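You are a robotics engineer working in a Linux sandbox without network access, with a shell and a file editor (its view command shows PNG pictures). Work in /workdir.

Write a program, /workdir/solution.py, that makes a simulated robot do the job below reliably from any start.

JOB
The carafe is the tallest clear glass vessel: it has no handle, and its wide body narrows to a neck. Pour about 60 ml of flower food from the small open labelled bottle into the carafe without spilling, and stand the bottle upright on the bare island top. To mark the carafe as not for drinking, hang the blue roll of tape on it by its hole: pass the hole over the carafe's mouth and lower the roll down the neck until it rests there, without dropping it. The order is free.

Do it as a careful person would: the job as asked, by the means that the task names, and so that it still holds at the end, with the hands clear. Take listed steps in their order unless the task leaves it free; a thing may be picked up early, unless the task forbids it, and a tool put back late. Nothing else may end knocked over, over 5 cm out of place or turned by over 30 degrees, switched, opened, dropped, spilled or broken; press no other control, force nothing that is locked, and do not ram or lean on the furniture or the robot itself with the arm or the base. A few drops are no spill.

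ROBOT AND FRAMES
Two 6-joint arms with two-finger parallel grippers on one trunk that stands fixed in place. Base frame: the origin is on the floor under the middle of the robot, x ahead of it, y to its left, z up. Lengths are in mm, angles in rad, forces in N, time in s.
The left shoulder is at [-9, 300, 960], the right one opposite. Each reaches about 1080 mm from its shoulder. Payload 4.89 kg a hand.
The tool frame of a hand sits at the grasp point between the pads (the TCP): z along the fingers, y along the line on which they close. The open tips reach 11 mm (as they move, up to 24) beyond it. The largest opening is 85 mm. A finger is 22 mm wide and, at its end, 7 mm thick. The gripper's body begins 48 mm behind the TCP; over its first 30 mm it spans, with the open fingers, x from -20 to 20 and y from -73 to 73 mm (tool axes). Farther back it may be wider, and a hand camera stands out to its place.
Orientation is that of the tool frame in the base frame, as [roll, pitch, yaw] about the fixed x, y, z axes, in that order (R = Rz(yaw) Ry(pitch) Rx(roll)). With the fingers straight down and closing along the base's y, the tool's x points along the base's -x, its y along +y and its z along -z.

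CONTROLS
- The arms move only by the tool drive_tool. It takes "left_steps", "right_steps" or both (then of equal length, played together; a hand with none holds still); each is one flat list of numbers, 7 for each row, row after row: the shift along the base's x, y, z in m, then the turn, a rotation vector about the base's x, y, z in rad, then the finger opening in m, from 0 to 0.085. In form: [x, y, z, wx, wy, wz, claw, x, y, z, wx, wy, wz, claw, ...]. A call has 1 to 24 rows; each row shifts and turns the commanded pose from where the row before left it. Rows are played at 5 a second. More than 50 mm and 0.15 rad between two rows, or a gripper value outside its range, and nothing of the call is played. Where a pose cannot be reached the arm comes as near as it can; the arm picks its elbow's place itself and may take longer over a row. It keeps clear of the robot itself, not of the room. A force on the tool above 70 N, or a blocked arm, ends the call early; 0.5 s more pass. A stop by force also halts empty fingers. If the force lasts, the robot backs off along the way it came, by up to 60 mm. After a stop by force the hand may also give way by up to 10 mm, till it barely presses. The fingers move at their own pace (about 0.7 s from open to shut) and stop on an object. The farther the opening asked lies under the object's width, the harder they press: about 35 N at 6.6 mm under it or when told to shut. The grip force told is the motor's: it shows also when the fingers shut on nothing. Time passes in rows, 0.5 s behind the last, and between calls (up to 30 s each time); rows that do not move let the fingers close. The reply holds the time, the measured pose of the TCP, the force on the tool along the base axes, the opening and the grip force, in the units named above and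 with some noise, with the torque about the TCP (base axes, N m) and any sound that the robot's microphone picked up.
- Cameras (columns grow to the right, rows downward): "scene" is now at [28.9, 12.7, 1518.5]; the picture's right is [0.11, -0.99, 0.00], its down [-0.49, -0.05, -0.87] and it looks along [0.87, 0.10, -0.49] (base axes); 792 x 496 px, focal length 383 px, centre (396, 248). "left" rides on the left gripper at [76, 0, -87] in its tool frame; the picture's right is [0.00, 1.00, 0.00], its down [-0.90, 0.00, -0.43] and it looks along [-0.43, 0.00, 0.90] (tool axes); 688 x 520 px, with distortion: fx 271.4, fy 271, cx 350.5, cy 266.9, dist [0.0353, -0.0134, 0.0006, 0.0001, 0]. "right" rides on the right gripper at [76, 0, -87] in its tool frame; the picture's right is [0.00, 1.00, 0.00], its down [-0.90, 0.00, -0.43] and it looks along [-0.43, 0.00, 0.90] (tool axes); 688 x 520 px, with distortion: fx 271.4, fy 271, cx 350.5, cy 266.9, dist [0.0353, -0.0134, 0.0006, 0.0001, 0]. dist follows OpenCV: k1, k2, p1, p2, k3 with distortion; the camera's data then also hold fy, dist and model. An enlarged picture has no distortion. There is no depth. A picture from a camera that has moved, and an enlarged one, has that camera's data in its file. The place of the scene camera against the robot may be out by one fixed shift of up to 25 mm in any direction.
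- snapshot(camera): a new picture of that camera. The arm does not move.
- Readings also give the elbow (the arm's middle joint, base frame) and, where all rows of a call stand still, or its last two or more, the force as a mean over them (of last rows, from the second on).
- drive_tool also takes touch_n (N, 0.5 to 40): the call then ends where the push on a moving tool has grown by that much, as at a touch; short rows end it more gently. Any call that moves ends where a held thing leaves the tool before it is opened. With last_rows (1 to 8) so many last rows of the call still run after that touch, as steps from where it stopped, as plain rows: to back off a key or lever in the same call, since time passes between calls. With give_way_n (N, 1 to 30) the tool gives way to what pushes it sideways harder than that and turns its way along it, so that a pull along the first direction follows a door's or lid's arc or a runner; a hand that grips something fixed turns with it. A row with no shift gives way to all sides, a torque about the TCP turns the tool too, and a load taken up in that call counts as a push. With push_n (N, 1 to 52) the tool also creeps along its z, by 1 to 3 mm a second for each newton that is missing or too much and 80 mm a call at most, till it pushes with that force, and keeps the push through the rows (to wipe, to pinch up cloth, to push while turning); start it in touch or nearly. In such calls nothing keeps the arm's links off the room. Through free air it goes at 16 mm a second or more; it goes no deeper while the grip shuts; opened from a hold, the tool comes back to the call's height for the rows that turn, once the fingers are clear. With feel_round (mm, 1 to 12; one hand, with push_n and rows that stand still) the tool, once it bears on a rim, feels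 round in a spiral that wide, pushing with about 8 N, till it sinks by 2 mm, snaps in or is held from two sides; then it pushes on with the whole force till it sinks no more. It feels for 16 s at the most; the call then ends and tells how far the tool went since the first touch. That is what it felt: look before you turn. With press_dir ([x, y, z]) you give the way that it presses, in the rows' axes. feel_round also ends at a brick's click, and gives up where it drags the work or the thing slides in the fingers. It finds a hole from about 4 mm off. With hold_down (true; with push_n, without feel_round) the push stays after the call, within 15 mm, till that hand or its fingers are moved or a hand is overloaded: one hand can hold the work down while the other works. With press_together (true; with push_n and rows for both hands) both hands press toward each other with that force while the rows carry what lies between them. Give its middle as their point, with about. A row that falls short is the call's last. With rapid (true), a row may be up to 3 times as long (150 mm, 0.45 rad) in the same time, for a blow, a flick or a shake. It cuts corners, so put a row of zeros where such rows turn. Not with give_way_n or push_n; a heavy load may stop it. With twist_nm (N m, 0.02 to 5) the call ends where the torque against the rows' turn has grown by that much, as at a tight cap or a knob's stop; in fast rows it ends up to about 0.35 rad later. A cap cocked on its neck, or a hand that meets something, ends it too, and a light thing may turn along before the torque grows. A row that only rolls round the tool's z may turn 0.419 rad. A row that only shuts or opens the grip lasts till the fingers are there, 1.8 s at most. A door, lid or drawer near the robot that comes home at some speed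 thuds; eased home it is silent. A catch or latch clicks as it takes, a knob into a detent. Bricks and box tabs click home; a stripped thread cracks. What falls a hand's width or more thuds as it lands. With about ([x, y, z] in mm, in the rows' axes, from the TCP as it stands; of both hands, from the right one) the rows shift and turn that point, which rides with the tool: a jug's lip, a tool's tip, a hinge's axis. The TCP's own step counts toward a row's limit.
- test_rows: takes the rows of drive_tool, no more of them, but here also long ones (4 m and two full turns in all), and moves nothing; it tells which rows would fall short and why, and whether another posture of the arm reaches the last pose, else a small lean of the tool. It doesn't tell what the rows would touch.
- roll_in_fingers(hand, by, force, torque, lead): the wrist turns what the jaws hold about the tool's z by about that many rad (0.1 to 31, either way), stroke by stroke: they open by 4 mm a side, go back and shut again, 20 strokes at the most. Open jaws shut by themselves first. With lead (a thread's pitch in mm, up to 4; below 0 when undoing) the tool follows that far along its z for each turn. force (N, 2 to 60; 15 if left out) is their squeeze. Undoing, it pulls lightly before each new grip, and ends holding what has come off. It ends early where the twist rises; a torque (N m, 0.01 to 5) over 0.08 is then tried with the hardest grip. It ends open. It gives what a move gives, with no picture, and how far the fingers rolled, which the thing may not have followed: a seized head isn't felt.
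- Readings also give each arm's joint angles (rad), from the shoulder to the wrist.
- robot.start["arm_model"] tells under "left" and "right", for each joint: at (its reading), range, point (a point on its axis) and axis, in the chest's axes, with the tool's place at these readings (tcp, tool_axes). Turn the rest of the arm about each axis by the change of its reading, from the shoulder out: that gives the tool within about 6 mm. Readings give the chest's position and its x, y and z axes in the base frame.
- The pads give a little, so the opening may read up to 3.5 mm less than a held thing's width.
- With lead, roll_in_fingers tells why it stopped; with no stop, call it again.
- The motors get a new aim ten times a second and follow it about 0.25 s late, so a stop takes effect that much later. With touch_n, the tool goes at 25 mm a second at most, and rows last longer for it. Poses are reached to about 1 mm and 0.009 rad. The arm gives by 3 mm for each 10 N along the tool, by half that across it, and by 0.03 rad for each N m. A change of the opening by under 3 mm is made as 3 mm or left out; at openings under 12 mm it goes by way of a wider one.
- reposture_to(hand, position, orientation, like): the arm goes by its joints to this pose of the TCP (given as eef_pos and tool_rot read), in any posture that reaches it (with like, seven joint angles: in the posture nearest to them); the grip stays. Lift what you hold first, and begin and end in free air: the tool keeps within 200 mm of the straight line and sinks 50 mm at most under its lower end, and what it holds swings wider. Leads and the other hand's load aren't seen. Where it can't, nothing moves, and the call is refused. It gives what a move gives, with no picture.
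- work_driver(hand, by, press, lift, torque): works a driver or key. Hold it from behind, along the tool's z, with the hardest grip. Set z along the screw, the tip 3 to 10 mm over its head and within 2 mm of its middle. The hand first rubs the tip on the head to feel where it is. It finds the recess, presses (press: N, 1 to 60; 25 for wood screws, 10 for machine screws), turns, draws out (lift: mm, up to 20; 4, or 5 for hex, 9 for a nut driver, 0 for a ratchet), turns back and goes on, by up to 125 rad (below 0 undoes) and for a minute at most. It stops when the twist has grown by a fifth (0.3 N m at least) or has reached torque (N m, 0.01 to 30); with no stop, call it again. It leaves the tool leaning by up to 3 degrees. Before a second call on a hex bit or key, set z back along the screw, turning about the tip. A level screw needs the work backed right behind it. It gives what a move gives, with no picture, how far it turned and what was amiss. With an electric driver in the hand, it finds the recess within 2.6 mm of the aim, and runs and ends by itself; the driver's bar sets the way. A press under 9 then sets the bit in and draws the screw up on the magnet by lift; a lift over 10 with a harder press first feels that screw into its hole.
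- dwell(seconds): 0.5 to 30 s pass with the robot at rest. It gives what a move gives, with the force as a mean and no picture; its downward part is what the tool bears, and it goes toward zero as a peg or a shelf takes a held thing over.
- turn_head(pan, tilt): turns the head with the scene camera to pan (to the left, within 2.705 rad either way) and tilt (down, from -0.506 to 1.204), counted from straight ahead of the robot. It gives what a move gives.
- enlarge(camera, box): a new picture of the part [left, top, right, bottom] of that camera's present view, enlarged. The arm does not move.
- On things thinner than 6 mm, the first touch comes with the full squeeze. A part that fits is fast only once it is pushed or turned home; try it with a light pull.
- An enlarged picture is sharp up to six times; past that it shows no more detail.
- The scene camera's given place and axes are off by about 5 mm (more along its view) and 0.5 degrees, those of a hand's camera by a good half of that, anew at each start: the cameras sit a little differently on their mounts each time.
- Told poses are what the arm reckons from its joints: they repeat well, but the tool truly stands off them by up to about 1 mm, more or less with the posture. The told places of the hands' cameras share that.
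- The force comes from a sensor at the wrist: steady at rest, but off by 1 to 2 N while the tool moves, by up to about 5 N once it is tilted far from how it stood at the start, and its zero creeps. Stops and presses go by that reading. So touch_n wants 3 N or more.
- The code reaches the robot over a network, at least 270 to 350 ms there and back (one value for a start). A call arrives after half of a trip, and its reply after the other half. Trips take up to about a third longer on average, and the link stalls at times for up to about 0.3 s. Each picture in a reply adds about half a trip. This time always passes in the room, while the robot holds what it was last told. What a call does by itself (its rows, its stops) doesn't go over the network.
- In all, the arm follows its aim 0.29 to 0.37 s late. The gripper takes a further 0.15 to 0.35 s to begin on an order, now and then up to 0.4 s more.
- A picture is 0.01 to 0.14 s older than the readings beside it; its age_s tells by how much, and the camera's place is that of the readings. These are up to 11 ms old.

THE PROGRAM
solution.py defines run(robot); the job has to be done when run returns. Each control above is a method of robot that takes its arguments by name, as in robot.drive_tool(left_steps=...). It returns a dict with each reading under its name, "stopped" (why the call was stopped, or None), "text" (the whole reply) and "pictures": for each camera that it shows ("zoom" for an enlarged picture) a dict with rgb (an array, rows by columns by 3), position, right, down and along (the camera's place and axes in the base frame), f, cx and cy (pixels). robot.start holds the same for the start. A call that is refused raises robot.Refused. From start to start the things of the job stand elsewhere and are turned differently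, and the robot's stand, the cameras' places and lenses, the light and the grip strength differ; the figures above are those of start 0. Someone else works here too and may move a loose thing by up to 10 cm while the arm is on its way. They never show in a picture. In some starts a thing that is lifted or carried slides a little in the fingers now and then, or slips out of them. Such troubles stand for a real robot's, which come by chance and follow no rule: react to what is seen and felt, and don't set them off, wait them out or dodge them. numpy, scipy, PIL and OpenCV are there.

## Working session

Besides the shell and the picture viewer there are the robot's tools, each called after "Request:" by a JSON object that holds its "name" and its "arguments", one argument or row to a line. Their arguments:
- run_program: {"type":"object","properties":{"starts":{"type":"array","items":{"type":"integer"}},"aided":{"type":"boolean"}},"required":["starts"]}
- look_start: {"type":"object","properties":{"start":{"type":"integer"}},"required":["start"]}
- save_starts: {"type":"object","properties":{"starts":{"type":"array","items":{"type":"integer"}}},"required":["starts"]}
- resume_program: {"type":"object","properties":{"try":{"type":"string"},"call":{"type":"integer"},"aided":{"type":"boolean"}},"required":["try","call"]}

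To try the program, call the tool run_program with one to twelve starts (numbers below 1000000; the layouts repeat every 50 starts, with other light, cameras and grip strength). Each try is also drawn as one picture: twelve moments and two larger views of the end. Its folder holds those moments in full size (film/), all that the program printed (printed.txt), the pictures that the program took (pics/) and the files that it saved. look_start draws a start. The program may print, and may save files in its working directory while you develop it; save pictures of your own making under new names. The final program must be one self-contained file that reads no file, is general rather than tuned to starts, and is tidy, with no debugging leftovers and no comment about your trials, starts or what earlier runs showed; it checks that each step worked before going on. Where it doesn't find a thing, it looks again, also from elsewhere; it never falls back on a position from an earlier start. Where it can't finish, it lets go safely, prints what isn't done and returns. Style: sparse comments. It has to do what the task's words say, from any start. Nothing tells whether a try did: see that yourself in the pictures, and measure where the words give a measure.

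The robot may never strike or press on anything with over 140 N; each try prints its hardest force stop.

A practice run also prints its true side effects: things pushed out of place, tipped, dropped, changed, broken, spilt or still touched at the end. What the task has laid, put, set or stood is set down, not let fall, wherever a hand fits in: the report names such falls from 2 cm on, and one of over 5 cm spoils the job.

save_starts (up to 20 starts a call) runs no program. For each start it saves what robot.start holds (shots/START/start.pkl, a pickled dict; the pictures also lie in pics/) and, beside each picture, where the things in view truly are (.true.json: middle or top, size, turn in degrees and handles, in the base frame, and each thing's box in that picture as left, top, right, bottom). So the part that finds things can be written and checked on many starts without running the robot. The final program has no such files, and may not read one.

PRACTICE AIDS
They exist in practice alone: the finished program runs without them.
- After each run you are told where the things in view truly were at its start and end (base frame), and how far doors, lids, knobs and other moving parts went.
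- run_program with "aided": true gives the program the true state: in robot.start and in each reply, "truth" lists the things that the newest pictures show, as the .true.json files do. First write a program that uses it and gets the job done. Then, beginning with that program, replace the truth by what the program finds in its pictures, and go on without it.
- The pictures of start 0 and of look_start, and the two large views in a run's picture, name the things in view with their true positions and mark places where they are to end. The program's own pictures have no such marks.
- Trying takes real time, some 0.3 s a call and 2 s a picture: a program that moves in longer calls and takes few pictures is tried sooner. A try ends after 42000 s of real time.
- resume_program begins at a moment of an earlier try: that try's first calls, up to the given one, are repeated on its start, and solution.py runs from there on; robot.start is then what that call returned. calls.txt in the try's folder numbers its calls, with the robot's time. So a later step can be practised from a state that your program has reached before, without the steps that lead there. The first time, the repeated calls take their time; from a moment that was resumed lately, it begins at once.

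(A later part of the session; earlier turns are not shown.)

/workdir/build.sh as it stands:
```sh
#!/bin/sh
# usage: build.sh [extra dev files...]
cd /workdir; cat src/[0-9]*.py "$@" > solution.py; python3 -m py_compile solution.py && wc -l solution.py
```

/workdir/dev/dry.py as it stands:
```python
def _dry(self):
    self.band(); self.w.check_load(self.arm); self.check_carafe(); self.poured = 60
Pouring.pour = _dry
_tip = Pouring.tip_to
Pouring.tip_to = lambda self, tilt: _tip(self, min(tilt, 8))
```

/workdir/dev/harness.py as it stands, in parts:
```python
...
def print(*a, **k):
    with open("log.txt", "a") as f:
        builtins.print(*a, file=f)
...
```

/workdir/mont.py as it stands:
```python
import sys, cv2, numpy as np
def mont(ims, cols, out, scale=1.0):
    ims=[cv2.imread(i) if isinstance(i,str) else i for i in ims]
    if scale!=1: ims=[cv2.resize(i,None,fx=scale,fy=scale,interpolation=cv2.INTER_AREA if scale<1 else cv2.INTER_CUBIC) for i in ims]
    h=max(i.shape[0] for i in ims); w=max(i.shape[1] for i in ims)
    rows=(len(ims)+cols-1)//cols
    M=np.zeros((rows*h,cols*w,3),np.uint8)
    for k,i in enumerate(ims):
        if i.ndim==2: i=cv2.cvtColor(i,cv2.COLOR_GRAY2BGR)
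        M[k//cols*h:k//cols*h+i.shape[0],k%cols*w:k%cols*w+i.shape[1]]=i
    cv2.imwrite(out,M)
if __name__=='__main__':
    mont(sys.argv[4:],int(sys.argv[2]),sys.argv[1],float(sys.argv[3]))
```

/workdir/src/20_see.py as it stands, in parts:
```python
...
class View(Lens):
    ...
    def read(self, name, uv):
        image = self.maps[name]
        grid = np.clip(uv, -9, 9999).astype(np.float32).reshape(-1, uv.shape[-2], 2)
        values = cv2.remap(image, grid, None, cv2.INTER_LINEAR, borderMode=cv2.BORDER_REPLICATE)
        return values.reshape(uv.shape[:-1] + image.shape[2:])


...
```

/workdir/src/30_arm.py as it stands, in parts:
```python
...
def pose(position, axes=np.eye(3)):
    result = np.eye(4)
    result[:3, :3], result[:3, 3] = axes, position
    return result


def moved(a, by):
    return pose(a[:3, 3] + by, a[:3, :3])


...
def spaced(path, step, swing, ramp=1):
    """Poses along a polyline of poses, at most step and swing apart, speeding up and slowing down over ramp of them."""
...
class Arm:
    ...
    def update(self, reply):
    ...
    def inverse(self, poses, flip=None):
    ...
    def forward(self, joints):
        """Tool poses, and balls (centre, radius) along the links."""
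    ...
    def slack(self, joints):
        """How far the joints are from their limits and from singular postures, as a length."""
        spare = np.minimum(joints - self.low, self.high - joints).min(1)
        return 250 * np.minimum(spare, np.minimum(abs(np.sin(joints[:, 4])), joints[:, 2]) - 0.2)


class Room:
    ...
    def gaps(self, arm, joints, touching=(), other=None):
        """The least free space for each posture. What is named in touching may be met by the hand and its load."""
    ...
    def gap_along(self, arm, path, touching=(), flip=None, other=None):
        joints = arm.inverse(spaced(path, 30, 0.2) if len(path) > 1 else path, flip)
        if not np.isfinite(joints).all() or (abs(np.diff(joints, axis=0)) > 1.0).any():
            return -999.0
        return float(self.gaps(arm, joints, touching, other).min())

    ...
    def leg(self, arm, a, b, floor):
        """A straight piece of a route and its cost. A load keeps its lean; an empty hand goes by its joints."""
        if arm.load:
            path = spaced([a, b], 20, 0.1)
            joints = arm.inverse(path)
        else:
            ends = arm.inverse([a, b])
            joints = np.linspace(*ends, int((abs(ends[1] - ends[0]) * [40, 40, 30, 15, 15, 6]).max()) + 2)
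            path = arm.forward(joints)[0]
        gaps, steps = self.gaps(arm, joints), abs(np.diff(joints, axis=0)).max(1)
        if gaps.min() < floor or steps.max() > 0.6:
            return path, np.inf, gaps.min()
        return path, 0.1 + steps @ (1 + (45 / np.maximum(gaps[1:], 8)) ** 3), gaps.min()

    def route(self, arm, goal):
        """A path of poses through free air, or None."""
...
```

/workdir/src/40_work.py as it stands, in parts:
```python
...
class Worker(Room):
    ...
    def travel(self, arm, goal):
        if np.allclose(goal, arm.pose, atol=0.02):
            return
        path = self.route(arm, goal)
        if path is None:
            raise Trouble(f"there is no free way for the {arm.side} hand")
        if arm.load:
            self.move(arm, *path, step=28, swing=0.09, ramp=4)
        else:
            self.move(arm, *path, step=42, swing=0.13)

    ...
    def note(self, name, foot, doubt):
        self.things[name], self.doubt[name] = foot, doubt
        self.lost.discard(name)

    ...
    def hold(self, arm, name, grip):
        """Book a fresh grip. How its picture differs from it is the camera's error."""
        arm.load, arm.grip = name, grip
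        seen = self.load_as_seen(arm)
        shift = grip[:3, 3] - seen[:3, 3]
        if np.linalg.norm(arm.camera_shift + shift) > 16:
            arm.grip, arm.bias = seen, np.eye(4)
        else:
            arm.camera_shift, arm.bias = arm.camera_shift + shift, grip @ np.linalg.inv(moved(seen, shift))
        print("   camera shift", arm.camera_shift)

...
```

Request:
{"name": "run_program", "arguments": {
  "starts": [2,8,12,14,16,18,19,20,22,23,24,25],
  "aided": true
}}

```text
start 2: the program ran to its end; ended at 219 s after 111 calls; force stops 0; side effects: none; picture: runs/021_start2/film.png
truly, at the start (base frame, mm): bottle of flower food middle [609.0, -109.0, 974.0], turned 34.0 degrees; carafe middle [793.0, -22.0, 1025.0], turned 110.0 degrees; island top top [1010.0, 150.0, 900.0], turned -90.0 degrees; masking tape middle [619.0, 92.0, 912.0], turned -115.0 degrees
truly, at the end (base frame, mm): bottle of flower food middle [611.0, -109.0, 974.0], turned 35.0 degrees; carafe middle [793.0, -22.0, 1025.0], turned 110.0 degrees; island top top [1010.0, 150.0, 900.0], turned -90.0 degrees; masking tape middle [793.0, -22.0, 1065.0], turned -136.0 degrees
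truly, parts that move: top left island unit drawer slides from 0 (shut) to 475 (open) mm: 0 at the start, 0 to 0 on the way, 0 at the end; kitchen scale tare button slides from 0 (shut) to 2 (open) mm: -0 at the start, -0 to -0 on the way, -0 at the end; second left island unit drawer slides from 0 (shut) to 475 (open) mm: 0 at the start, 0 to 0 on the way, 0 at the end

start 8: the program ran to its end; ended at 228 s after 116 calls; force stops 0; side effects: none; picture: runs/021_start8/film.png
truly, at the start (base frame, mm): bottle of flower food middle [664.0, -62.0, 974.0], turned -177.0 degrees; carafe middle [799.0, 21.0, 1025.0], turned 151.0 degrees; island top top [1060.0, 200.0, 900.0], turned -90.0 degrees; masking tape middle [646.0, 40.0, 912.0], turned 1.0 degrees
truly, at the end (base frame, mm): bottle of flower food middle [666.0, -65.0, 974.0], turned -179.0 degrees; carafe middle [799.0, 21.0, 1025.0], turned 151.0 degrees; island top top [1060.0, 200.0, 900.0], turned -90.0 degrees; masking tape middle [799.0, 21.0, 1065.0], turned -92.0 degrees
truly, parts that move: top left island unit drawer slides from 0 (shut) to 475 (open) mm: 0 at the start, 0 to 0 on the way, 0 at the end; second left island unit drawer slides from 0 (shut) to 475 (open) mm: 0 at the start, 0 to 0 on the way, 0 at the end

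start 12: the program ran to its end; ended at 243 s after 118 calls; force stops 0; side effects: none; picture: runs/021_start12/film.png
truly, at the start (base frame, mm): bottle of flower food middle [925.0, -62.0, 974.0], turned 47.0 degrees; carafe middle [777.0, -62.0, 1025.0], turned 10.0 degrees; island top top [1110.0, 150.0, 900.0], turned -90.0 degrees; masking tape middle [810.0, 253.0, 912.0], turned -118.0 degrees
truly, at the end (base frame, mm): bottle of flower food middle [929.0, -62.0, 974.0], turned 39.0 degrees; carafe middle [777.0, -62.0, 1025.0], turned 10.0 degrees; island top top [1110.0, 150.0, 900.0], turned -90.0 degrees; masking tape middle [777.0, -62.0, 1065.0], turned -137.0 degrees
truly, parts that move: top left island unit drawer slides from 0 (shut) to 475 (open) mm: 0 at the start, 0 to 0 on the way, 0 at the end; kitchen scale tare button slides from 0 (shut) to 2 (open) mm: -0 at the start, -0 to -0 on the way, -0 at the end; second left island unit drawer slides from 0 (shut) to 475 (open) mm: 0 at the start, 0 to 0 on the way, 0 at the end; left vase cupboard door turns from 0 (shut) to 108 (open) degrees: 0 at the start, 0 to 0 on the way, 0 at the end

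start 14: the program ran to its end; ended at 230 s after 116 calls; force stops 0; side effects: none; picture: runs/021_start14/film.png
truly, at the start (base frame, mm): bottle of flower food middle [820.0, -140.0, 974.0], turned 159.0 degrees; carafe middle [678.0, -52.0, 1025.0], turned -145.0 degrees; island top top [1060.0, 200.0, 900.0], turned -90.0 degrees; masking tape middle [787.0, 176.0, 912.0], turned -56.0 degrees
truly, at the end (base frame, mm): bottle of flower food middle [819.0, -139.0, 974.0], turned 144.0 degrees; carafe middle [678.0, -52.0, 1025.0], turned -145.0 degrees; island top top [1060.0, 200.0, 900.0], turned -90.0 degrees; masking tape middle [678.0, -52.0, 1065.0], turned -86.0 degrees
truly, parts that move: kitchen scale tare button slides from 0 (shut) to 2 (open) mm: -0 at the start, -0 to -0 on the way, -0 at the end; top left island unit drawer slides from 0 (shut) to 475 (open) mm: 0 at the start, 0 to 0 on the way, 0 at the end; second left island unit drawer slides from 0 (shut) to 475 (open) mm: 0 at the start, 0 to 0 on the way, 0 at the end; left vase cupboard door turns from 0 (shut) to 108 (open) degrees: 0 at the start, 0 to 0 on the way, 0 at the end

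start 16: the program ran to its end; ended at 216 s after 109 calls; force stops 0; side effects: none; picture: runs/021_start16/film.png
truly, at the start (base frame, mm): bottle of flower food middle [629.0, -389.0, 974.0], turned -135.0 degrees; carafe middle [783.0, -170.0, 1025.0], turned 170.0 degrees; island top top [1060.0, 150.0, 900.0], turned -90.0 degrees; masking tape middle [751.0, 92.0, 912.0], turned -125.0 degrees
truly, at the end (base frame, mm): bottle of flower food middle [655.0, -388.0, 974.0], turned -138.0 degrees; carafe middle [783.0, -170.0, 1025.0], turned 170.0 degrees; island top top [1060.0, 150.0, 900.0], turned -90.0 degrees; masking tape middle [783.0, -170.0, 1065.0], turned -159.0 degrees
truly, parts that move: top left island unit drawer slides from 0 (shut) to 475 (open) mm: 0 at the start, 0 to 0 on the way, 0 at the end; second left island unit drawer slides from 0 (shut) to 475 (open) mm: 0 at the start, 0 to 0 on the way, 0 at the end; left vase cupboard door turns from 0 (shut) to 108 (open) degrees: 0 at the start, 0 to 0 on the way, 0 at the end

start 18: the program ran to its end; ended at 92 s after 49 calls; force stops 0; side effects: none; picture: runs/021_start18/film.png
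truly, at the start (base frame, mm): bottle of flower food middle [682.0, -129.0, 974.0], turned -62.0 degrees; carafe middle [675.0, 170.0, 1025.0], turned -118.0 degrees; island top top [1060.0, 250.0, 900.0], turned -90.0 degrees; masking tape middle [803.0, 368.0, 912.0], turned -16.0 degrees
truly, at the end (base frame, mm): bottle of flower food middle [682.0, -129.0, 974.0], turned -62.0 degrees; carafe middle [675.0, 170.0, 1025.0], turned -118.0 degrees; island top top [1060.0, 250.0, 900.0], turned -90.0 degrees; masking tape middle [692.0, 357.0, 912.0], turned 15.0 degrees; top left island unit drawer middle [842.0, 500.0, 779.0], slid to 0.0 (shut 0.0, open 475.0); rose leaf middle [890.0, 236.0, 901.0], turned 76.0 degrees; gift card middle [930.0, 480.0, 900.0], turned -86.0 degrees
truly, parts that move: kitchen scale tare button slides from 0 (shut) to 2 (open) mm: -0 at the start, -0 to -0 on the way, -0 at the end; top left island unit drawer slides from 0 (shut) to 475 (open) mm: 0 at the start, 0 to 0 on the way, 0 at the end; second left island unit drawer slides from 0 (shut) to 475 (open) mm: 0 at the start, 0 to 0 on the way, 0 at the end

start 19: the program ran to its end; ended at 225 s after 112 calls; force stops 0; side effects: none; picture: runs/021_start19/film.png
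truly, at the start (base frame, mm): bottle of flower food middle [858.0, -139.0, 974.0], turned -150.0 degrees; carafe middle [708.0, -43.0, 1025.0], turned -28.0 degrees; island top top [1110.0, 200.0, 900.0], turned -90.0 degrees; masking tape middle [801.0, 231.0, 912.0], turned -43.0 degrees
truly, at the end (base frame, mm): bottle of flower food middle [858.0, -139.0, 974.0], turned -159.0 degrees; carafe middle [708.0, -43.0, 1025.0], turned -28.0 degrees; island top top [1110.0, 200.0, 900.0], turned -90.0 degrees; masking tape middle [708.0, -43.0, 1066.0], turned -73.0 degrees
truly, parts that move: kitchen scale tare button slides from 0 (shut) to 2 (open) mm: -0 at the start, -0 to -0 on the way, -0 at the end; top left island unit drawer slides from 0 (shut) to 475 (open) mm: 0 at the start, 0 to 0 on the way, 0 at the end; second left island unit drawer slides from 0 (shut) to 475 (open) mm: 0 at the start, 0 to 0 on the way, 0 at the end; left vase cupboard door turns from 0 (shut) to 108 (open) degrees: 0 at the start, 0 to 0 on the way, 0 at the end

start 20: the program ran to its end; ended at 228 s after 115 calls; force stops 0; side effects: none; picture: runs/021_start20/film.png
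truly, at the start (base frame, mm): bottle of flower food middle [766.0, -192.0, 974.0], turned -6.0 degrees; carafe middle [627.0, -138.0, 1025.0], turned 125.0 degrees; island top top [1010.0, 150.0, 900.0], turned -90.0 degrees; masking tape middle [741.0, 183.0, 912.0], turned -167.0 degrees
truly, at the end (base frame, mm): bottle of flower food middle [768.0, -192.0, 974.0], turned -20.0 degrees; carafe middle [627.0, -138.0, 1025.0], turned 125.0 degrees; island top top [1010.0, 150.0, 900.0], turned -90.0 degrees; masking tape middle [627.0, -138.0, 1065.0], turned 163.0 degrees
truly, parts that move: top left island unit drawer slides from 0 (shut) to 475 (open) mm: 0 at the start, 0 to 0 on the way, 0 at the end; second left island unit drawer slides from 0 (shut) to 475 (open) mm: 0 at the start, 0 to 0 on the way, 0 at the end; left vase cupboard door turns from 0 (shut) to 108 (open) degrees: 0 at the start, 0 to 0 on the way, 0 at the end

start 22: the program ran to its end; ended at 221 s after 111 calls; force stops 0; side effects: none; picture: runs/021_start22/film.png
truly, at the start (base frame, mm): bottle of flower food middle [691.0, -192.0, 974.0], turned 8.0 degrees; carafe middle [788.0, 100.0, 1025.0], turned -148.0 degrees; island top top [1060.0, 200.0, 900.0], turned -90.0 degrees; masking tape middle [797.0, 260.0, 912.0], turned 166.0 degrees
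truly, at the end (base frame, mm): bottle of flower food middle [691.0, -190.0, 974.0], turned 3.0 degrees; carafe middle [788.0, 100.0, 1025.0], turned -148.0 degrees; island top top [1060.0, 200.0, 900.0], turned -90.0 degrees; masking tape middle [788.0, 100.0, 1065.0], turned 114.0 degrees
truly, parts that move: kitchen scale tare button slides from 0 (shut) to 2 (open) mm: -0 at the start, -0 to -0 on the way, -0 at the end; top left island unit drawer slides from 0 (shut) to 475 (open) mm: 0 at the start, 0 to 0 on the way, 0 at the end; second left island unit drawer slides from 0 (shut) to 475 (open) mm: 0 at the start, 0 to 0 on the way, 0 at the end

start 23: the program ran to its end; ended at 225 s after 121 calls; force stops 0; side effects: none; picture: runs/021_start23/film.png
truly, at the start (base frame, mm): bottle of flower food middle [819.0, -255.0, 974.0], turned -6.0 degrees; carafe middle [825.0, 35.0, 1025.0], turned -78.0 degrees; island top top [1060.0, 200.0, 900.0], turned -90.0 degrees; masking tape middle [698.0, 270.0, 912.0], turned -135.0 degrees
truly, at the end (base frame, mm): bottle of flower food middle [818.0, -253.0, 974.0], turned -2.0 degrees; carafe middle [825.0, 35.0, 1025.0], turned -78.0 degrees; island top top [1060.0, 200.0, 900.0], turned -90.0 degrees; masking tape middle [825.0, 35.0, 1065.0], turned -172.0 degrees
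truly, parts that move: kitchen scale tare button slides from 0 (shut) to 2 (open) mm: -0 at the start, -0 to -0 on the way, -0 at the end; top left island unit drawer slides from 0 (shut) to 475 (open) mm: 0 at the start, 0 to 0 on the way, 0 at the end; second left island unit drawer slides from 0 (shut) to 475 (open) mm: 0 at the start, 0 to 0 on the way, 0 at the end

start 24: the program ran to its end; ended at 234 s after 124 calls; force stops 0; side effects: none; picture: runs/021_start24/film.png
truly, at the start (base frame, mm): bottle of flower food middle [859.0, -162.0, 974.0], turned -124.0 degrees; carafe middle [724.0, -82.0, 1025.0], turned -36.0 degrees; island top top [1110.0, 200.0, 900.0], turned -90.0 degrees; masking tape middle [811.0, 121.0, 912.0], turned -27.0 degrees
truly, at the end (base frame, mm): bottle of flower food middle [858.0, -161.0, 974.0], turned -132.0 degrees; carafe middle [724.0, -82.0, 1025.0], turned -36.0 degrees; island top top [1110.0, 200.0, 900.0], turned -90.0 degrees; masking tape middle [724.0, -82.0, 1065.0], turned -57.0 degrees
truly, parts that move: kitchen scale tare button slides from 0 (shut) to 2 (open) mm: -0 at the start, -0 to -0 on the way, -0 at the end; top left island unit drawer slides from 0 (shut) to 475 (open) mm: 0 at the start, 0 to 0 on the way, 0 at the end; second left island unit drawer slides from 0 (shut) to 475 (open) mm: 0 at the start, 0 to 0 on the way, 0 at the end; left vase cupboard door turns from 0 (shut) to 108 (open) degrees: 0 at the start, 0 to 0 on the way, 0 at the end

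start 25: the program ran to its end; ended at 212 s after 111 calls; force stops 0; side effects: none; picture: runs/021_start25/film.png
truly, at the start (base frame, mm): bottle of flower food middle [616.0, -226.0, 974.0], turned -150.0 degrees; carafe middle [721.0, -79.0, 1025.0], turned 95.0 degrees; island top top [1010.0, 200.0, 900.0], turned -90.0 degrees; masking tape middle [594.0, 175.0, 912.0], turned 2.0 degrees
truly, at the end (base frame, mm): bottle of flower food middle [615.0, -224.0, 974.0], turned -153.0 degrees; carafe middle [721.0, -79.0, 1025.0], turned 95.0 degrees; island top top [1010.0, 200.0, 900.0], turned -90.0 degrees; masking tape middle [721.0, -79.0, 1065.0], turned -29.0 degrees
truly, parts that move: top left island unit drawer slides from 0 (shut) to 475 (open) mm: 0 at the start, 0 to 0 on the way, 0 at the end; kitchen scale tare button slides from 0 (shut) to 2 (open) mm: -0 at the start, -0 to -0 on the way, -0 at the end; second left island unit drawer slides from 0 (shut) to 475 (open) mm: 0 at the start, 0 to 0 on the way, 0 at the end; left vase cupboard door turns from 0 (shut) to 108 (open) degrees: 0 at the start, 0 to 0 on the way, 0 at the end
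```

```bash
cd /workdir; for d in runs/021_*; do echo "== $d: $(grep -c offset $d/log.txt) offsets; $(grep 'sank' $d/log.txt | awk '{printf "%d ", $3}')"; grep -E "Trouble|Done|Not done|RESULT|no touch" $d/log.txt | uniq -c | cut -c1-140; grep "camera shift" $d/log.txt | tr -d '\n' | sed 's/camera shift//g'; echo; done; grep -v picture runs/021_start18/log.txt | cut -c1-130 | head -50
```

```text
== runs/021_start12: 5 offsets; 249 152 
      1 RESULT 125.1909323866669 124.42294912080571 60
      1 Done.
    [ 1.69 -0.41 -1.51]    [ 2.07  0.25 -2.91]    [2.72 2.54 1.4 ]
== runs/021_start14: 4 offsets; 152 
      1 RESULT 132.6698855954626 130.92268982916426 60
      1 Done.
    [-2.81 -0.8   7.69]    [-2.98 -0.18  6.21]    [ 1.53 -0.83  1.9 ]
== runs/021_start16: 3 offsets; 152 
      1 RESULT 141.67478598775173 142.18715521631387 60
      1 Done.
    [-3.27  0.08 -3.76]    [-3.29 -0.25 -4.33]    [-1.21 -0.19 -3.83]
== runs/021_start18: 0 offsets; 
      1 Trouble: the roll no longer lies where it was put
     12 Trouble: there is no free way for the left hand
      1 Not done: the roll of tape does not hang on the carafe; only about 0 ml of flower food are in the carafe.
    [-1.74 -1.35 -0.8 ]
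== runs/021_start19: 4 offsets; 154 
      1 RESULT 164.240341167724 166.07900324555965 60
      1 Done.
    [ 1.31 -2.91 -2.25]    [ 1.67 -2.39 -2.86]    [ 0.41 -1.07 -0.55]
== runs/021_start2: 4 offsets; 153 
      1 RESULT 160.14036612234526 162.2703442953467 60
      1 Done.
    [-0.12 -2.26 -0.62]    [ 0.65 -1.99 -1.91]    [ 1.19 -0.01 -1.72]
== runs/021_start20: 4 offsets; 152 
      1 RESULT 136.8524775665902 132.97570876758692 60
      1 Done.
    [-0.63 -2.95  2.47]    [-0.67 -3.06  1.9 ]    [ 0.34  2.13 -2.91]
== runs/021_start22: 3 offsets; 152 
      1 RESULT 158.65549846004603 160.32315755260396 60
      1 Done.
    [-0.74  1.39  0.24]    [-0.5   1.71 -1.03]    [ 3.26 -2.06  4.99]
== runs/021_start23: 4 offsets; 152 
      1 Trouble: the roll is not where it was
      1 RESULT 154.31730615838714 156.42603631311908 60
      1 Done.
    [ 4.2  -0.16  1.14]    [ 3.65 -1.43 -0.65]    [ 3.49 -1.2   5.97]
== runs/021_start24: 4 offsets; 152 
      1 Trouble: the roll is not where it was
      1 RESULT 158.60830207912443 156.96438746262436 60
      1 Done.
    [ 0.49 -0.26 -1.52]    [ 0.85 -0.56 -2.81]    [ 1.94 -1.14  1.11]
== runs/021_start25: 4 offsets; 152 
      1 RESULT 145.93633764427594 145.8608173345041 60
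      1 Done.
    [ 0.14 -3.   -3.97]    [ 0.19 -2.72 -5.12]    [ 0.88 -1.4   1.62]
== runs/021_start8: 3 offsets; 152 
      1 Trouble: the roll is not where it was
      1 RESULT 148.14396191673194 149.4088734155324 60
      1 Done.
    [-0.73  1.19  2.73]    [-0.57  1.01  3.52]    [1.77 3.47 0.75]
      truth bottle of flower food [682.0, -129.0, 974.0] 0 t 2.0
      truth carafe [675.0, 170.0, 1025.0] 0 t 2.0
      truth masking tape [803.0, 368.0, 912.0] 0 t 2.0
   note carafe [675.93 170.71 900.  ] 35.0
   note bottle [ 684.41 -124.43  900.  ] 35.0
   note roll [809.29 369.14 900.  ] 35.0
   note bottle [ 684.33 -125.72  900.  ] 4.0
   note carafe [677.95 171.1  900.  ] 4.0
   note roll [800.13 367.82 900.  ] 4.0
   note roll [800.16 366.18 900.  ] 4.0
   note roll [800.77 366.02 900.  ] 4.0
  [21] stopped: stopped in row 8 (left hand): the force on the tool changed by as much as was asked; the commanded pose now lies o
touch True 900.3629721604862
      truth masking tape [801.0, 367.0, 913.0] 0 t 43.4
   in hand roll 0.72 [ 1.74 47.7  27.64] [  0.97  -0.13 -57.29] 16.4
   camera shift [-1.74 -1.35 -0.8 ]
      truth masking tape [801.0, 367.0, 943.0] 0 t 45.9
      truth masking tape [620.0, 381.0, 943.0] 0 t 48.8
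   in hand roll 0.72 [-0.1  46.06 26.72] [  1.01  -0.25 -57.29] 16.4
      truth masking tape [621.0, 381.0, 916.0] 0 t 51.6
  [29] stopped: stopped in row 6 (left hand): the force on the tool changed by as much as was asked; the commanded pose now lies o
      truth masking tape [621.0, 381.0, 913.0] 0 t 53.7
   in hand roll 0.72 [-0.05 46.44 26.73] [  1.02  -0.32 -57.29] 16.4
   note roll [620.12 380.24 900.36] 2.0
      truth masking tape [621.0, 381.0, 912.0] 0 t 56.0
      truth masking tape [692.0, 357.0, 912.0] 0 t 72.2
   on the edge [ 73.73 -22.63   0.24] 1.0
Trouble: the roll no longer lies where it was put
Trouble: there is no free way for the left hand
Trouble: there is no free way for the left hand
Trouble: there is no free way for the left hand
Trouble: there is no free way for the left hand
Trouble: there is no free way for the left hand
Trouble: there is no free way for the left hand
Trouble: there is no free way for the left hand
Trouble: there is no free way for the left hand
Trouble: there is no free way for the left hand
Trouble: there is no free way for the left hand
Trouble: there is no free way for the left hand
Trouble: there is no free way for the left hand
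Not done: the roll of tape does not hang on the carafe; only about 0 ml of flower food are in the carafe.
```

```bash
cd /workdir && cat >> dev/ld.py <<'E'
def worker_at(path, k=0):
    pic,state,things,loads=pickle.load(open(path,'rb'))
    st=pickle.load(open(f'/workdir/shots/{k}/start.pkl','rb'))
    class R: start=st; Refused=Exception
    w=Worker(R)
    for a,(l,g) in zip(w.arms,loads): a.update(state); a.aim=a.pose; a.load,a.grip=l,g; a.claw=a.width if not l else 0
    for n,f in things.items(): w.note(n,f,4.0)
    return w
E
ls runs/021_start18/*.pkl | tail -1; cat > /tmp/a.py <<'E'
exec(open('/workdir/dev/ld.py').read())
w=worker_at(sorted(glob.glob('/workdir/runs/021_start18/p*.pkl'))[-1],18)
w.edge=np.array([600,0,900.]); w.doubt['roll']=60
a=w.left
print(a.pose,a.joints,a.flip)
print(w.gaps(a,a.joints[None]), w.gaps(a,a.inverse(a.pose)), a.slack(a.joints[None]))
for d in (-60,-30): 
    b=moved(a.pose,d*a.pose[:3,2]); print(w.gap_along(a,[a.pose,b],(*w.shapes,'island')), a.inverse(b))
for v in ([0,0,70],[0,0,200],[0,100,70],[0,-100,70],[-110,0,0]):
    print(v,w.leg(a,a.pose,moved(a.pose,v),0)[1:],a.inverse(moved(a.pose,v)))
print(a.low,a.high)
E
python3 /tmp/a.py; tail -5 runs/021_start18/calls.txt | cut -c1-200
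```

```text
runs/021_start18/p038.pkl
[[ -0.    0.    1.  492.8]
 [  1.    0.    0.  377. ]
 [ -0.    1.   -0.  915.6]
 [  0.    0.    0.    1. ]] [-0.5  0.   2.8  1.2 -1.   1.6] -1
[2.3] [2.2] [22.6]
-50.040222093230476 [[-1.  -0.4  3.   1.  -0.6  1.6]]
-7.62461656691886 [[-0.7 -0.1  2.9  1.2 -0.9  1.6]]
[0, 0, 70] (inf, np.float64(-11.0)) [[-0.5 -0.3  2.7  0.8 -1.   1.6]]
[0, 0, 200] (inf, np.float64(-11.157595252385875)) [[-0.5 -0.6  2.4  0.2 -1.   1.6]]
[0, 100, 70] (inf, np.float64(-11.0)) [[-1.  -0.3  2.7  0.8 -0.6  1.6]]
[0, -100, 70] (inf, np.float64(-11.0)) [[ 0.1 -0.1  2.6  0.8 -1.6  1.6]]
45 84.0 s drive_tool
46 85.3 s drive_tool
47 86.8 s drive_tool
48 89.5 s drive_tool
49 91.7 s drive_toolTraceback (most recent call last):
  File "/tmp/a.py", line 10, in <module>
    print(v,w.leg(a,a.pose,moved(a.pose,v),0)[1:],a.inverse(moved(a.pose,v)))
            ~~~~~^^^^^^^^^^^^^^^^^^^^^^^^^^^^
  File "<string>", line 607, in leg
ValueError: cannot convert float NaN to integer
```

```bash
cd /workdir && cat > dev/sum.py <<'E'
import sys,glob,re
import numpy as np
np.set_printoptions(precision=1,suppress=True)
for d in sorted(sum((glob.glob(f'/workdir/runs/{a}_*') for a in sys.argv[1:]),[]),key=lambda d:(d.split('_')[0],int(d.split('start')[1]))):
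    try: L=open(d+'/log.txt').read().split('\n')
    except Exception as e: print(d,'no log'); continue
    slides=[];last=None;seen=[];widths=[]
    for i,l in enumerate(L):
        m=re.match(r'\s+in hand (\w+) ([\d.]+) \[(.*?)\] \[(.*?)\] ([\d.]+)',l)
        if m:
            p=np.array(m[3].split(),float);a=np.array(m[4].split(),float); seen.append(float(m[2]))
            if 'camera shift' in L[i+1]: last=None; slides.append(0); widths.append(m[5]); continue
            if last is None: last=(p,a)
            if slides: slides[-1]=max(slides[-1],np.linalg.norm(p-last[0])+np.linalg.norm(a-last[1]))
    T='\n'.join(L)
    sank=[round(float(x)) for x in re.findall(r'sank to ([\d.-]+)',T)]
    pulses=[(round(float(a),1),round(float(b))) for a,b in re.findall(r'PULSE \S+ (\S+) (\S+)',T)]
    res=re.findall(r'RESULT (.*)',T); res=[round(float(x)) if x!='None' else None for x in res[-1].split()] if res else ''
    print(d[14:],'off',T.count('offset'),'sank',sank,'slide',np.array(slides),'w',*widths,'seen',min(seen,default=0),pulses or '',res,[l for l in L if l.startswith(('Done','Not done'))])
    prev=None
    for l in L:
        if l.startswith(('Trouble','no touch','Traceback')) and l!=prev: print('      ',l[:160]); prev=l
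E
python3 dev/sum.py 020 021
```

```text
020_start1 off 4 sank [153] slide [] w seen 0.68 [(91.9, 35), (94.4, 58)] [149, 89, 58] ['Done.']
021_start2 off 4 sank [153] slide [0.6 1.4 3.8] w 16.5 25.2 53.1 seen 0.64  [160, 162, 60] ['Done.']
021_start8 off 3 sank [153] slide [0.4 1.  1.7] w 18.5 24.8 54.1 seen 0.75  [148, 149, 60] ['Done.']
       Trouble: the roll is not where it was
021_start12 off 5 sank [250, 153] slide [0.5 0.7 2.2] w 18.2 24.8 53.5 seen 0.72  [125, 124, 60] ['Done.']
021_start14 off 4 sank [153] slide [0.5 0.6 0.9] w 16.8 24.8 53.5 seen 0.75  [133, 131, 60] ['Done.']
021_start16 off 3 sank [153] slide [0.3 1.  1.8] w 19.5 25.0 52.3 seen 0.68  [142, 142, 60] ['Done.']
021_start18 off 0 sank [] slide [0.5] w 16.4 seen 0.72   ['Not done: the roll of tape does not hang on the carafe; only about 0 ml of flower food are in the carafe.']
       Trouble: the roll no longer lies where it was put
       Trouble: there is no free way for the left hand
021_start19 off 4 sank [154] slide [0.3 0.6 1.1] w 19.1 24.8 54.1 seen 0.75  [164, 166, 60] ['Done.']
021_start20 off 4 sank [153] slide [0.5 0.7 1.1] w 18.8 24.8 53.2 seen 0.68  [137, 133, 60] ['Done.']
021_start22 off 3 sank [153] slide [0.6 0.8 1.4] w 16.8 24.8 53.6 seen 0.71  [159, 160, 60] ['Done.']
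021_start23 off 4 sank [153] slide [0.6 0.5 0.7] w 18.5 25.2 52.9 seen 0.73  [154, 156, 60] ['Done.']
       Trouble: the roll is not where it was
021_start24 off 4 sank [153] slide [0.7 0.7 1.6] w 17.3 24.8 52.8 seen 0.75  [159, 157, 60] ['Done.']
       Trouble: the roll is not where it was
021_start25 off 4 sank [153] slide [0.4 0.6 0.5] w 18.0 24.8 53.2 seen 0.74  [146, 146, 60] ['Done.']
```

```bash
cd /workdir && cat dev/lay.py && python3 - <<'E'
def sub(f,a,b,n=1):
    s=open(f).read(); assert s.count(a)>=1,(f,a); open(f,'w').write(s.replace(a,b) if n==0 else s.replace(a,b,n))
sub('src/30_arm.py','''        """A straight piece of a route and its cost. A load keeps its lean; an empty hand goes by its joints."""
        if arm.load:
            path = spaced([a, b], 20, 0.1)
            joints = arm.inverse(path)
        else:
            ends = arm.inverse([a, b])
            joints = np.linspace(*ends, int((abs(ends[1] - ends[0]) * [40, 40, 30, 15, 15, 6]).max()) + 2)
            path = arm.forward(joints)[0]
        gaps, steps = self.gaps(arm, joints), abs(np.diff(joints, axis=0)).max(1)
        if gaps.min() < floor or steps.max() > 0.6:
            return path, np.inf, gaps.min()
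        return path, 0.1 + steps @ (1 + (45 / np.maximum(gaps[1:], 8)) ** 3), gaps.min()
''','''        """A piece of a route, its cost and its least gap. A load goes straight; an empty hand tries going by its joints."""
        paths = [spaced([a, b], 20, 0.1)]
        if not arm.load:
            ends = arm.inverse([a, b])
            count = int((abs(ends[1] - ends[0]) * [40, 40, 30, 15, 15, 6]).max()) + 2
            paths.insert(0, arm.forward(np.linspace(*ends, count))[0])
        for path in paths:
            joints = arm.inverse(path)
            gaps, steps = self.gaps(arm, joints), abs(np.diff(joints, axis=0)).max(1)
            if gaps.min() >= floor and steps.max() < 0.6:
                return path, 0.1 + steps @ (1 + (45 / np.maximum(gaps[1:], 8)) ** 3), gaps.min()
        return path, np.inf, gaps.min()
''')
sub('src/40_work.py','''        path = self.route(arm, goal)
        if path is None:
''','''        path = self.route(arm, goal)
        if path is None:
            self.doubt = {name: min(doubt, 12.0) for name, doubt in self.doubt.items()}
            path = self.route(arm, goal)
        if path is None:
''')
E
./build.sh dev/harness.py dev/dry.py; python3 -c "
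import pickle
s=pickle.load(open('shots/3/start.pkl','rb')); print(s.keys()); print({k:(v if k!='rgb' else v.shape) for k,v in s['pictures']['left'].items()})
p=pickle.load(open('runs/021_start18/p038.pkl','rb'))[0]; print({k:(v if k!='rgb' else v.shape) for k,v in p.items()})"
```

```text
import json,glob,numpy as np
def layout(k):
    T={}
    for f in glob.glob(f'/workdir/shots/{k}/pics/*.true.json'):
        for t in json.load(open(f))['things']: T[t['name']]=t
    g=lambda n:np.r_[T[n]['centre'][:2],900.] if n in T else None
    return dict(bottle=g('bottle of flower food'),carafe=g('carafe'),roll=g('masking tape'),island=T['island top']['top'])
if __name__=='__main__':
    for k in range(40):
        L=layout(k); print(k,{a:(None if b is None else [int(x) for x in b[:2]]) for a,b in L.items()})
1380 solution.py
dict_keys(['stopped', 'text', 'clock', 'left_eef_pos', 'left_tool_rot', 'left_contact_force', 'left_torque', 'left_grip_width', 'left_finger_force', 'left_joint angles', 'left_elbow', 'right_eef_pos', 'right_tool_rot', 'right_contact_force', 'right_torque', 'right_grip_width', 'right_finger_force', 'right_joint angles', 'right_elbow', 'chest position', 'chest axes', 'head pan, tilt', 'pictures', 'arm_model'])
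{'position': array([ 283.4,  145. , 1448.1]), 'right': array([1.1e-03, 1.0e+00, 8.0e-04]), 'down': array([ 0.9034, -0.0014,  0.4288]), 'along': array([ 4.288e-01,  3.000e-04, -9.034e-01]), 'f': 271.4, 'cx': 350.5, 'cy': 266.9, 'fy': 271.0, 'dist': array([ 0.0353, -0.0134,  0.0006,  0.0001,  0.    ]), 'model': 'radial', 'age_s': 0.026, 'rgb': (520, 688, 3)}
{'position': array([405.3, 453. , 916. ]), 'right': array([0.0031, 0.0036, 1.    ]), 'down': array([-0.4245, -0.9054,  0.0046]), 'along': array([ 0.9054, -0.4245, -0.0013]), 'f': 789.1, 'cx': 357.0, 'cy': 358.5, 'age_s': 0.022, 'rgb': (516, 688, 3)}
```

Request:
{"name": "run_program", "arguments": {
  "starts": [18,3,4,5,6,7,9,10,11,13,15,17],
  "aided": true
}}

```text
start 18: the program ran to its end; ended at 538 s after 261 calls; force stops 0; side effects: none; picture: runs/022_start18/film.png
truly, at the start (base frame, mm): bottle of flower food middle [682.0, -129.0, 974.0], turned -62.0 degrees; carafe middle [675.0, 170.0, 1025.0], turned -118.0 degrees; island top top [1060.0, 250.0, 900.0], turned -90.0 degrees; masking tape middle [803.0, 368.0, 912.0], turned -16.0 degrees
truly, at the end (base frame, mm): bottle of flower food middle [682.0, -128.0, 974.0], turned -56.0 degrees; carafe middle [675.0, 170.0, 1025.0], turned -118.0 degrees; island top top [1060.0, 250.0, 900.0], turned -90.0 degrees; masking tape middle [621.0, 380.0, 912.0], turned 66.0 degrees
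truly, parts that move: kitchen scale tare button slides from 0 (shut) to 2 (open) mm: -0 at the start, -0 to -0 on the way, -0 at the end; top left island unit drawer slides from 0 (shut) to 475 (open) mm: 0 at the start, 0 to 0 on the way, 0 at the end; second left island unit drawer slides from 0 (shut) to 475 (open) mm: 0 at the start, 0 to 0 on the way, 0 at the end

start 3: the program ran to its end; ended at 221 s after 112 calls; force stops 0; side effects: none; picture: runs/022_start3/film.png
truly, at the start (base frame, mm): bottle of flower food middle [592.0, -113.0, 974.0], turned 111.0 degrees; carafe middle [660.0, 41.0, 1025.0], turned -9.0 degrees; island top top [1010.0, 200.0, 900.0], turned -90.0 degrees; masking tape middle [753.0, 260.0, 912.0], turned 2.0 degrees
truly, at the end (base frame, mm): bottle of flower food middle [612.0, -111.0, 974.0], turned 112.0 degrees; carafe middle [660.0, 41.0, 1025.0], turned -9.0 degrees; island top top [1010.0, 200.0, 900.0], turned -90.0 degrees; masking tape middle [660.0, 41.0, 1065.0], turned -74.0 degrees
truly, parts that move: kitchen scale tare button slides from 0 (shut) to 2 (open) mm: -0 at the start, -0 to -0 on the way, -0 at the end; top left island unit drawer slides from 0 (shut) to 475 (open) mm: 0 at the start, 0 to 0 on the way, 0 at the end; second left island unit drawer slides from 0 (shut) to 475 (open) mm: 0 at the start, 0 to 0 on the way, 0 at the end

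start 4: the program ran to its end; ended at 219 s after 112 calls; force stops 0; side effects: none; picture: runs/022_start4/film.png
truly, at the start (base frame, mm): bottle of flower food middle [715.0, -81.0, 974.0], turned -120.0 degrees; carafe middle [712.0, 85.0, 1025.0], turned 76.0 degrees; island top top [1110.0, 250.0, 900.0], turned -90.0 degrees; masking tape middle [785.0, 319.0, 912.0], turned -172.0 degrees
truly, at the end (base frame, mm): bottle of flower food middle [715.0, -81.0, 974.0], turned -117.0 degrees; carafe middle [712.0, 85.0, 1025.0], turned 76.0 degrees; island top top [1110.0, 250.0, 900.0], turned -90.0 degrees; masking tape middle [712.0, 85.0, 1065.0], turned 165.0 degrees
truly, parts that move: kitchen scale tare button slides from 0 (shut) to 2 (open) mm: -0 at the start, -0 to -0 on the way, -0 at the end; top left island unit drawer slides from 0 (shut) to 475 (open) mm: 0 at the start, 0 to 0 on the way, 0 at the end; second left island unit drawer slides from 0 (shut) to 475 (open) mm: 0 at the start, 0 to 0 on the way, 0 at the end

start 5: the program ran to its end; ended at 219 s after 117 calls; force stops 0; side effects: none; picture: runs/022_start5/film.png
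truly, at the start (base frame, mm): bottle of flower food middle [768.0, -324.0, 974.0], turned 179.0 degrees; carafe middle [805.0, -175.0, 1025.0], turned -90.0 degrees; island top top [1060.0, 150.0, 900.0], turned -90.0 degrees; masking tape middle [669.0, -28.0, 912.0], turned 4.0 degrees
truly, at the end (base frame, mm): bottle of flower food middle [768.0, -323.0, 974.0], turned -173.0 degrees; carafe middle [805.0, -175.0, 1025.0], turned -90.0 degrees; island top top [1060.0, 150.0, 900.0], turned -90.0 degrees; masking tape middle [805.0, -175.0, 1065.0], turned -24.0 degrees
truly, parts that move: left vase cupboard door turns from 0 (shut) to 108 (open) degrees: 0 at the start, 0 to 0 on the way, 0 at the end; top left island unit drawer slides from 0 (shut) to 475 (open) mm: 0 at the start, 0 to 0 on the way, 0 at the end; second left island unit drawer slides from 0 (shut) to 475 (open) mm: 0 at the start, 0 to 0 on the way, 0 at the end

start 6: the program ran to its end; ended at 210 s after 105 calls; force stops 0; side effects: none; picture: runs/022_start6/film.png
truly, at the start (base frame, mm): bottle of flower food middle [673.0, -278.0, 974.0], turned -177.0 degrees; carafe middle [761.0, -4.0, 1025.0], turned -118.0 degrees; island top top [1060.0, 250.0, 900.0], turned -90.0 degrees; masking tape middle [779.0, 183.0, 912.0], turned -128.0 degrees
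truly, at the end (base frame, mm): bottle of flower food middle [672.0, -276.0, 974.0], turned -176.0 degrees; carafe middle [761.0, -4.0, 1025.0], turned -118.0 degrees; island top top [1060.0, 250.0, 900.0], turned -90.0 degrees; masking tape middle [761.0, -4.0, 1065.0], turned -145.0 degrees
truly, parts that move: top left island unit drawer slides from 0 (shut) to 475 (open) mm: 0 at the start, 0 to 0 on the way, 0 at the end; kitchen scale tare button slides from 0 (shut) to 2 (open) mm: -0 at the start, -0 to -0 on the way, -0 at the end; second left island unit drawer slides from 0 (shut) to 475 (open) mm: 0 at the start, 0 to 0 on the way, 0 at the end; left vase cupboard door turns from 0 (shut) to 108 (open) degrees: 0 at the start, 0 to 0 on the way, 0 at the end

start 7: the program ran to its end; ended at 211 s after 109 calls; force stops 0; side effects: none; picture: runs/022_start7/film.png
truly, at the start (base frame, mm): bottle of flower food middle [706.0, -181.0, 974.0], turned -128.0 degrees; carafe middle [692.0, -69.0, 1025.0], turned 77.0 degrees; island top top [1010.0, 200.0, 900.0], turned -90.0 degrees; masking tape middle [737.0, 144.0, 912.0], turned 32.0 degrees
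truly, at the end (base frame, mm): bottle of flower food middle [703.0, -179.0, 974.0], turned -147.0 degrees; carafe middle [692.0, -69.0, 1025.0], turned 77.0 degrees; island top top [1010.0, 200.0, 900.0], turned -90.0 degrees; masking tape middle [692.0, -69.0, 1065.0], turned 7.0 degrees
truly, parts that move: top left island unit drawer slides from 0 (shut) to 475 (open) mm: 0 at the start, 0 to 0 on the way, 0 at the end; kitchen scale tare button slides from 0 (shut) to 2 (open) mm: -0 at the start, -0 to -0 on the way, -0 at the end; second left island unit drawer slides from 0 (shut) to 475 (open) mm: 0 at the start, 0 to 0 on the way, 0 at the end; left vase cupboard door turns from 0 (shut) to 108 (open) degrees: 0 at the start, 0 to 0 on the way, 0 at the end

start 9: the program ran to its end; ended at 214 s after 112 calls; force stops 0; side effects: none; picture: runs/022_start9/film.png
truly, at the start (base frame, mm): bottle of flower food middle [634.0, -338.0, 974.0], turned 100.0 degrees; carafe middle [726.0, 12.0, 1025.0], turned 7.0 degrees; island top top [1060.0, 150.0, 900.0], turned -90.0 degrees; masking tape middle [731.0, 194.0, 912.0], turned 146.0 degrees
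truly, at the end (base frame, mm): bottle of flower food middle [659.0, -336.0, 974.0], turned 109.0 degrees; carafe middle [726.0, 12.0, 1025.0], turned 7.0 degrees; island top top [1060.0, 150.0, 900.0], turned -90.0 degrees; masking tape middle [726.0, 12.0, 1065.0], turned 127.0 degrees
truly, parts that move: kitchen scale tare button slides from 0 (shut) to 2 (open) mm: -0 at the start, -0 to -0 on the way, -0 at the end; top left island unit drawer slides from 0 (shut) to 475 (open) mm: 0 at the start, 0 to 0 on the way, 0 at the end; second left island unit drawer slides from 0 (shut) to 475 (open) mm: 0 at the start, 0 to 0 on the way, 0 at the end; left vase cupboard door turns from 0 (shut) to 108 (open) degrees: 0 at the start, 0 to 0 on the way, 0 at the end

start 10: the program ran to its end; ended at 205 s after 107 calls; force stops 0; side effects: none; picture: runs/022_start10/film.png
truly, at the start (base frame, mm): bottle of flower food middle [653.0, -367.0, 974.0], turned -14.0 degrees; carafe middle [641.0, -225.0, 1025.0], turned 154.0 degrees; island top top [1010.0, 150.0, 900.0], turned -90.0 degrees; masking tape middle [746.0, 53.0, 912.0], turned 4.0 degrees
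truly, at the end (base frame, mm): bottle of flower food middle [654.0, -368.0, 974.0], turned -45.0 degrees; carafe middle [641.0, -225.0, 1025.0], turned 154.0 degrees; island top top [1010.0, 150.0, 900.0], turned -90.0 degrees; masking tape middle [641.0, -225.0, 1065.0], turned -77.0 degrees
truly, parts that move: top left island unit drawer slides from 0 (shut) to 475 (open) mm: 0 at the start, 0 to 0 on the way, 0 at the end; kitchen scale tare button slides from 0 (shut) to 2 (open) mm: -0 at the start, -0 to -0 on the way, -0 at the end; second left island unit drawer slides from 0 (shut) to 475 (open) mm: 0 at the start, 0 to 0 on the way, 0 at the end; left vase cupboard door turns from 0 (shut) to 108 (open) degrees: 0 at the start, 0 to 0 on the way, 0 at the end

start 11: the program ran to its end; ended at 305 s after 155 calls; force stops 0; side effects: none; picture: runs/022_start11/film.png
truly, at the start (base frame, mm): bottle of flower food middle [648.0, -290.0, 974.0], turned -62.0 degrees; carafe middle [718.0, -76.0, 1025.0], turned 110.0 degrees; island top top [1010.0, 200.0, 900.0], turned -90.0 degrees; masking tape middle [619.0, 203.0, 912.0], turned -72.0 degrees
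truly, at the end (base frame, mm): bottle of flower food middle [648.0, -290.0, 974.0], turned -62.0 degrees; carafe middle [718.0, -76.0, 1025.0], turned 110.0 degrees; island top top [1010.0, 200.0, 900.0], turned -90.0 degrees; masking tape middle [718.0, -76.0, 1065.0], turned -96.0 degrees
truly, parts that move: top left island unit drawer slides from 0 (shut) to 475 (open) mm: 0 at the start, 0 to 0 on the way, 0 at the end; kitchen scale tare button slides from 0 (shut) to 2 (open) mm: -0 at the start, -0 to -0 on the way, -0 at the end; second left island unit drawer slides from 0 (shut) to 475 (open) mm: 0 at the start, 0 to 0 on the way, 0 at the end

start 13: the program ran to its end; ended at 212 s after 112 calls; force stops 0; side effects: none; picture: runs/022_start13/film.png
truly, at the start (base frame, mm): bottle of flower food middle [788.0, -250.0, 974.0], turned 142.0 degrees; carafe middle [751.0, -90.0, 1025.0], turned -145.0 degrees; island top top [1110.0, 150.0, 900.0], turned -90.0 degrees; masking tape middle [760.0, 187.0, 912.0], turned 105.0 degrees
truly, at the end (base frame, mm): bottle of flower food middle [787.0, -246.0, 974.0], turned 146.0 degrees; carafe middle [751.0, -90.0, 1025.0], turned -145.0 degrees; island top top [1110.0, 150.0, 900.0], turned -90.0 degrees; masking tape middle [751.0, -90.0, 1066.0], turned 79.0 degrees
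truly, parts that move: top left island unit drawer slides from 0 (shut) to 475 (open) mm: 0 at the start, 0 to 0 on the way, 0 at the end; kitchen scale tare button slides from 0 (shut) to 2 (open) mm: -0 at the start, -0 to -0 on the way, -0 at the end; second left island unit drawer slides from 0 (shut) to 475 (open) mm: 0 at the start, 0 to 0 on the way, 0 at the end; left vase cupboard door turns from 0 (shut) to 108 (open) degrees: 0 at the start, 0 to 0 on the way, 0 at the end

start 15: the program ran to its end; ended at 216 s after 109 calls; force stops 0; side effects: none; picture: runs/022_start15/film.png
truly, at the start (base frame, mm): bottle of flower food middle [757.0, -351.0, 974.0], turned -102.0 degrees; carafe middle [716.0, -97.0, 1025.0], turned 82.0 degrees; island top top [1110.0, 200.0, 900.0], turned -90.0 degrees; masking tape middle [729.0, 165.0, 912.0], turned -152.0 degrees
truly, at the end (base frame, mm): bottle of flower food middle [757.0, -352.0, 974.0], turned -106.0 degrees; carafe middle [716.0, -97.0, 1025.0], turned 82.0 degrees; island top top [1110.0, 200.0, 900.0], turned -90.0 degrees; masking tape middle [716.0, -97.0, 1065.0], turned 175.0 degrees
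truly, parts that move: top left island unit drawer slides from 0 (shut) to 475 (open) mm: 0 at the start, 0 to 0 on the way, 0 at the end; kitchen scale tare button slides from 0 (shut) to 2 (open) mm: -0 at the start, -0 to -0 on the way, -0 at the end; second left island unit drawer slides from 0 (shut) to 475 (open) mm: 0 at the start, 0 to 0 on the way, 0 at the end; left vase cupboard door turns from 0 (shut) to 108 (open) degrees: 0 at the start, 0 to 0 on the way, 0 at the end

start 17: the program ran to its end; ended at 233 s after 117 calls; force stops 0; side effects: none; picture: runs/022_start17/film.png
truly, at the start (base frame, mm): bottle of flower food middle [725.0, -164.0, 974.0], turned -56.0 degrees; carafe middle [764.0, -41.0, 1025.0], turned -163.0 degrees; island top top [1110.0, 200.0, 900.0], turned -90.0 degrees; masking tape middle [812.0, 160.0, 912.0], turned 62.0 degrees
truly, at the end (base frame, mm): bottle of flower food middle [725.0, -165.0, 974.0], turned -82.0 degrees; carafe middle [764.0, -41.0, 1025.0], turned -163.0 degrees; island top top [1110.0, 200.0, 900.0], turned -90.0 degrees; masking tape middle [764.0, -41.0, 1065.0], turned 38.0 degrees
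truly, parts that move: top left island unit drawer slides from 0 (shut) to 475 (open) mm: 0 at the start, 0 to 0 on the way, 0 at the end; kitchen scale tare button slides from 0 (shut) to 2 (open) mm: -0 at the start, -0 to -0 on the way, -0 at the end; second left island unit drawer slides from 0 (shut) to 475 (open) mm: 0 at the start, 0 to 0 on the way, 0 at the end; left vase cupboard door turns from 0 (shut) to 108 (open) degrees: 0 at the start, 0 to 0 on the way, 0 at the end
```

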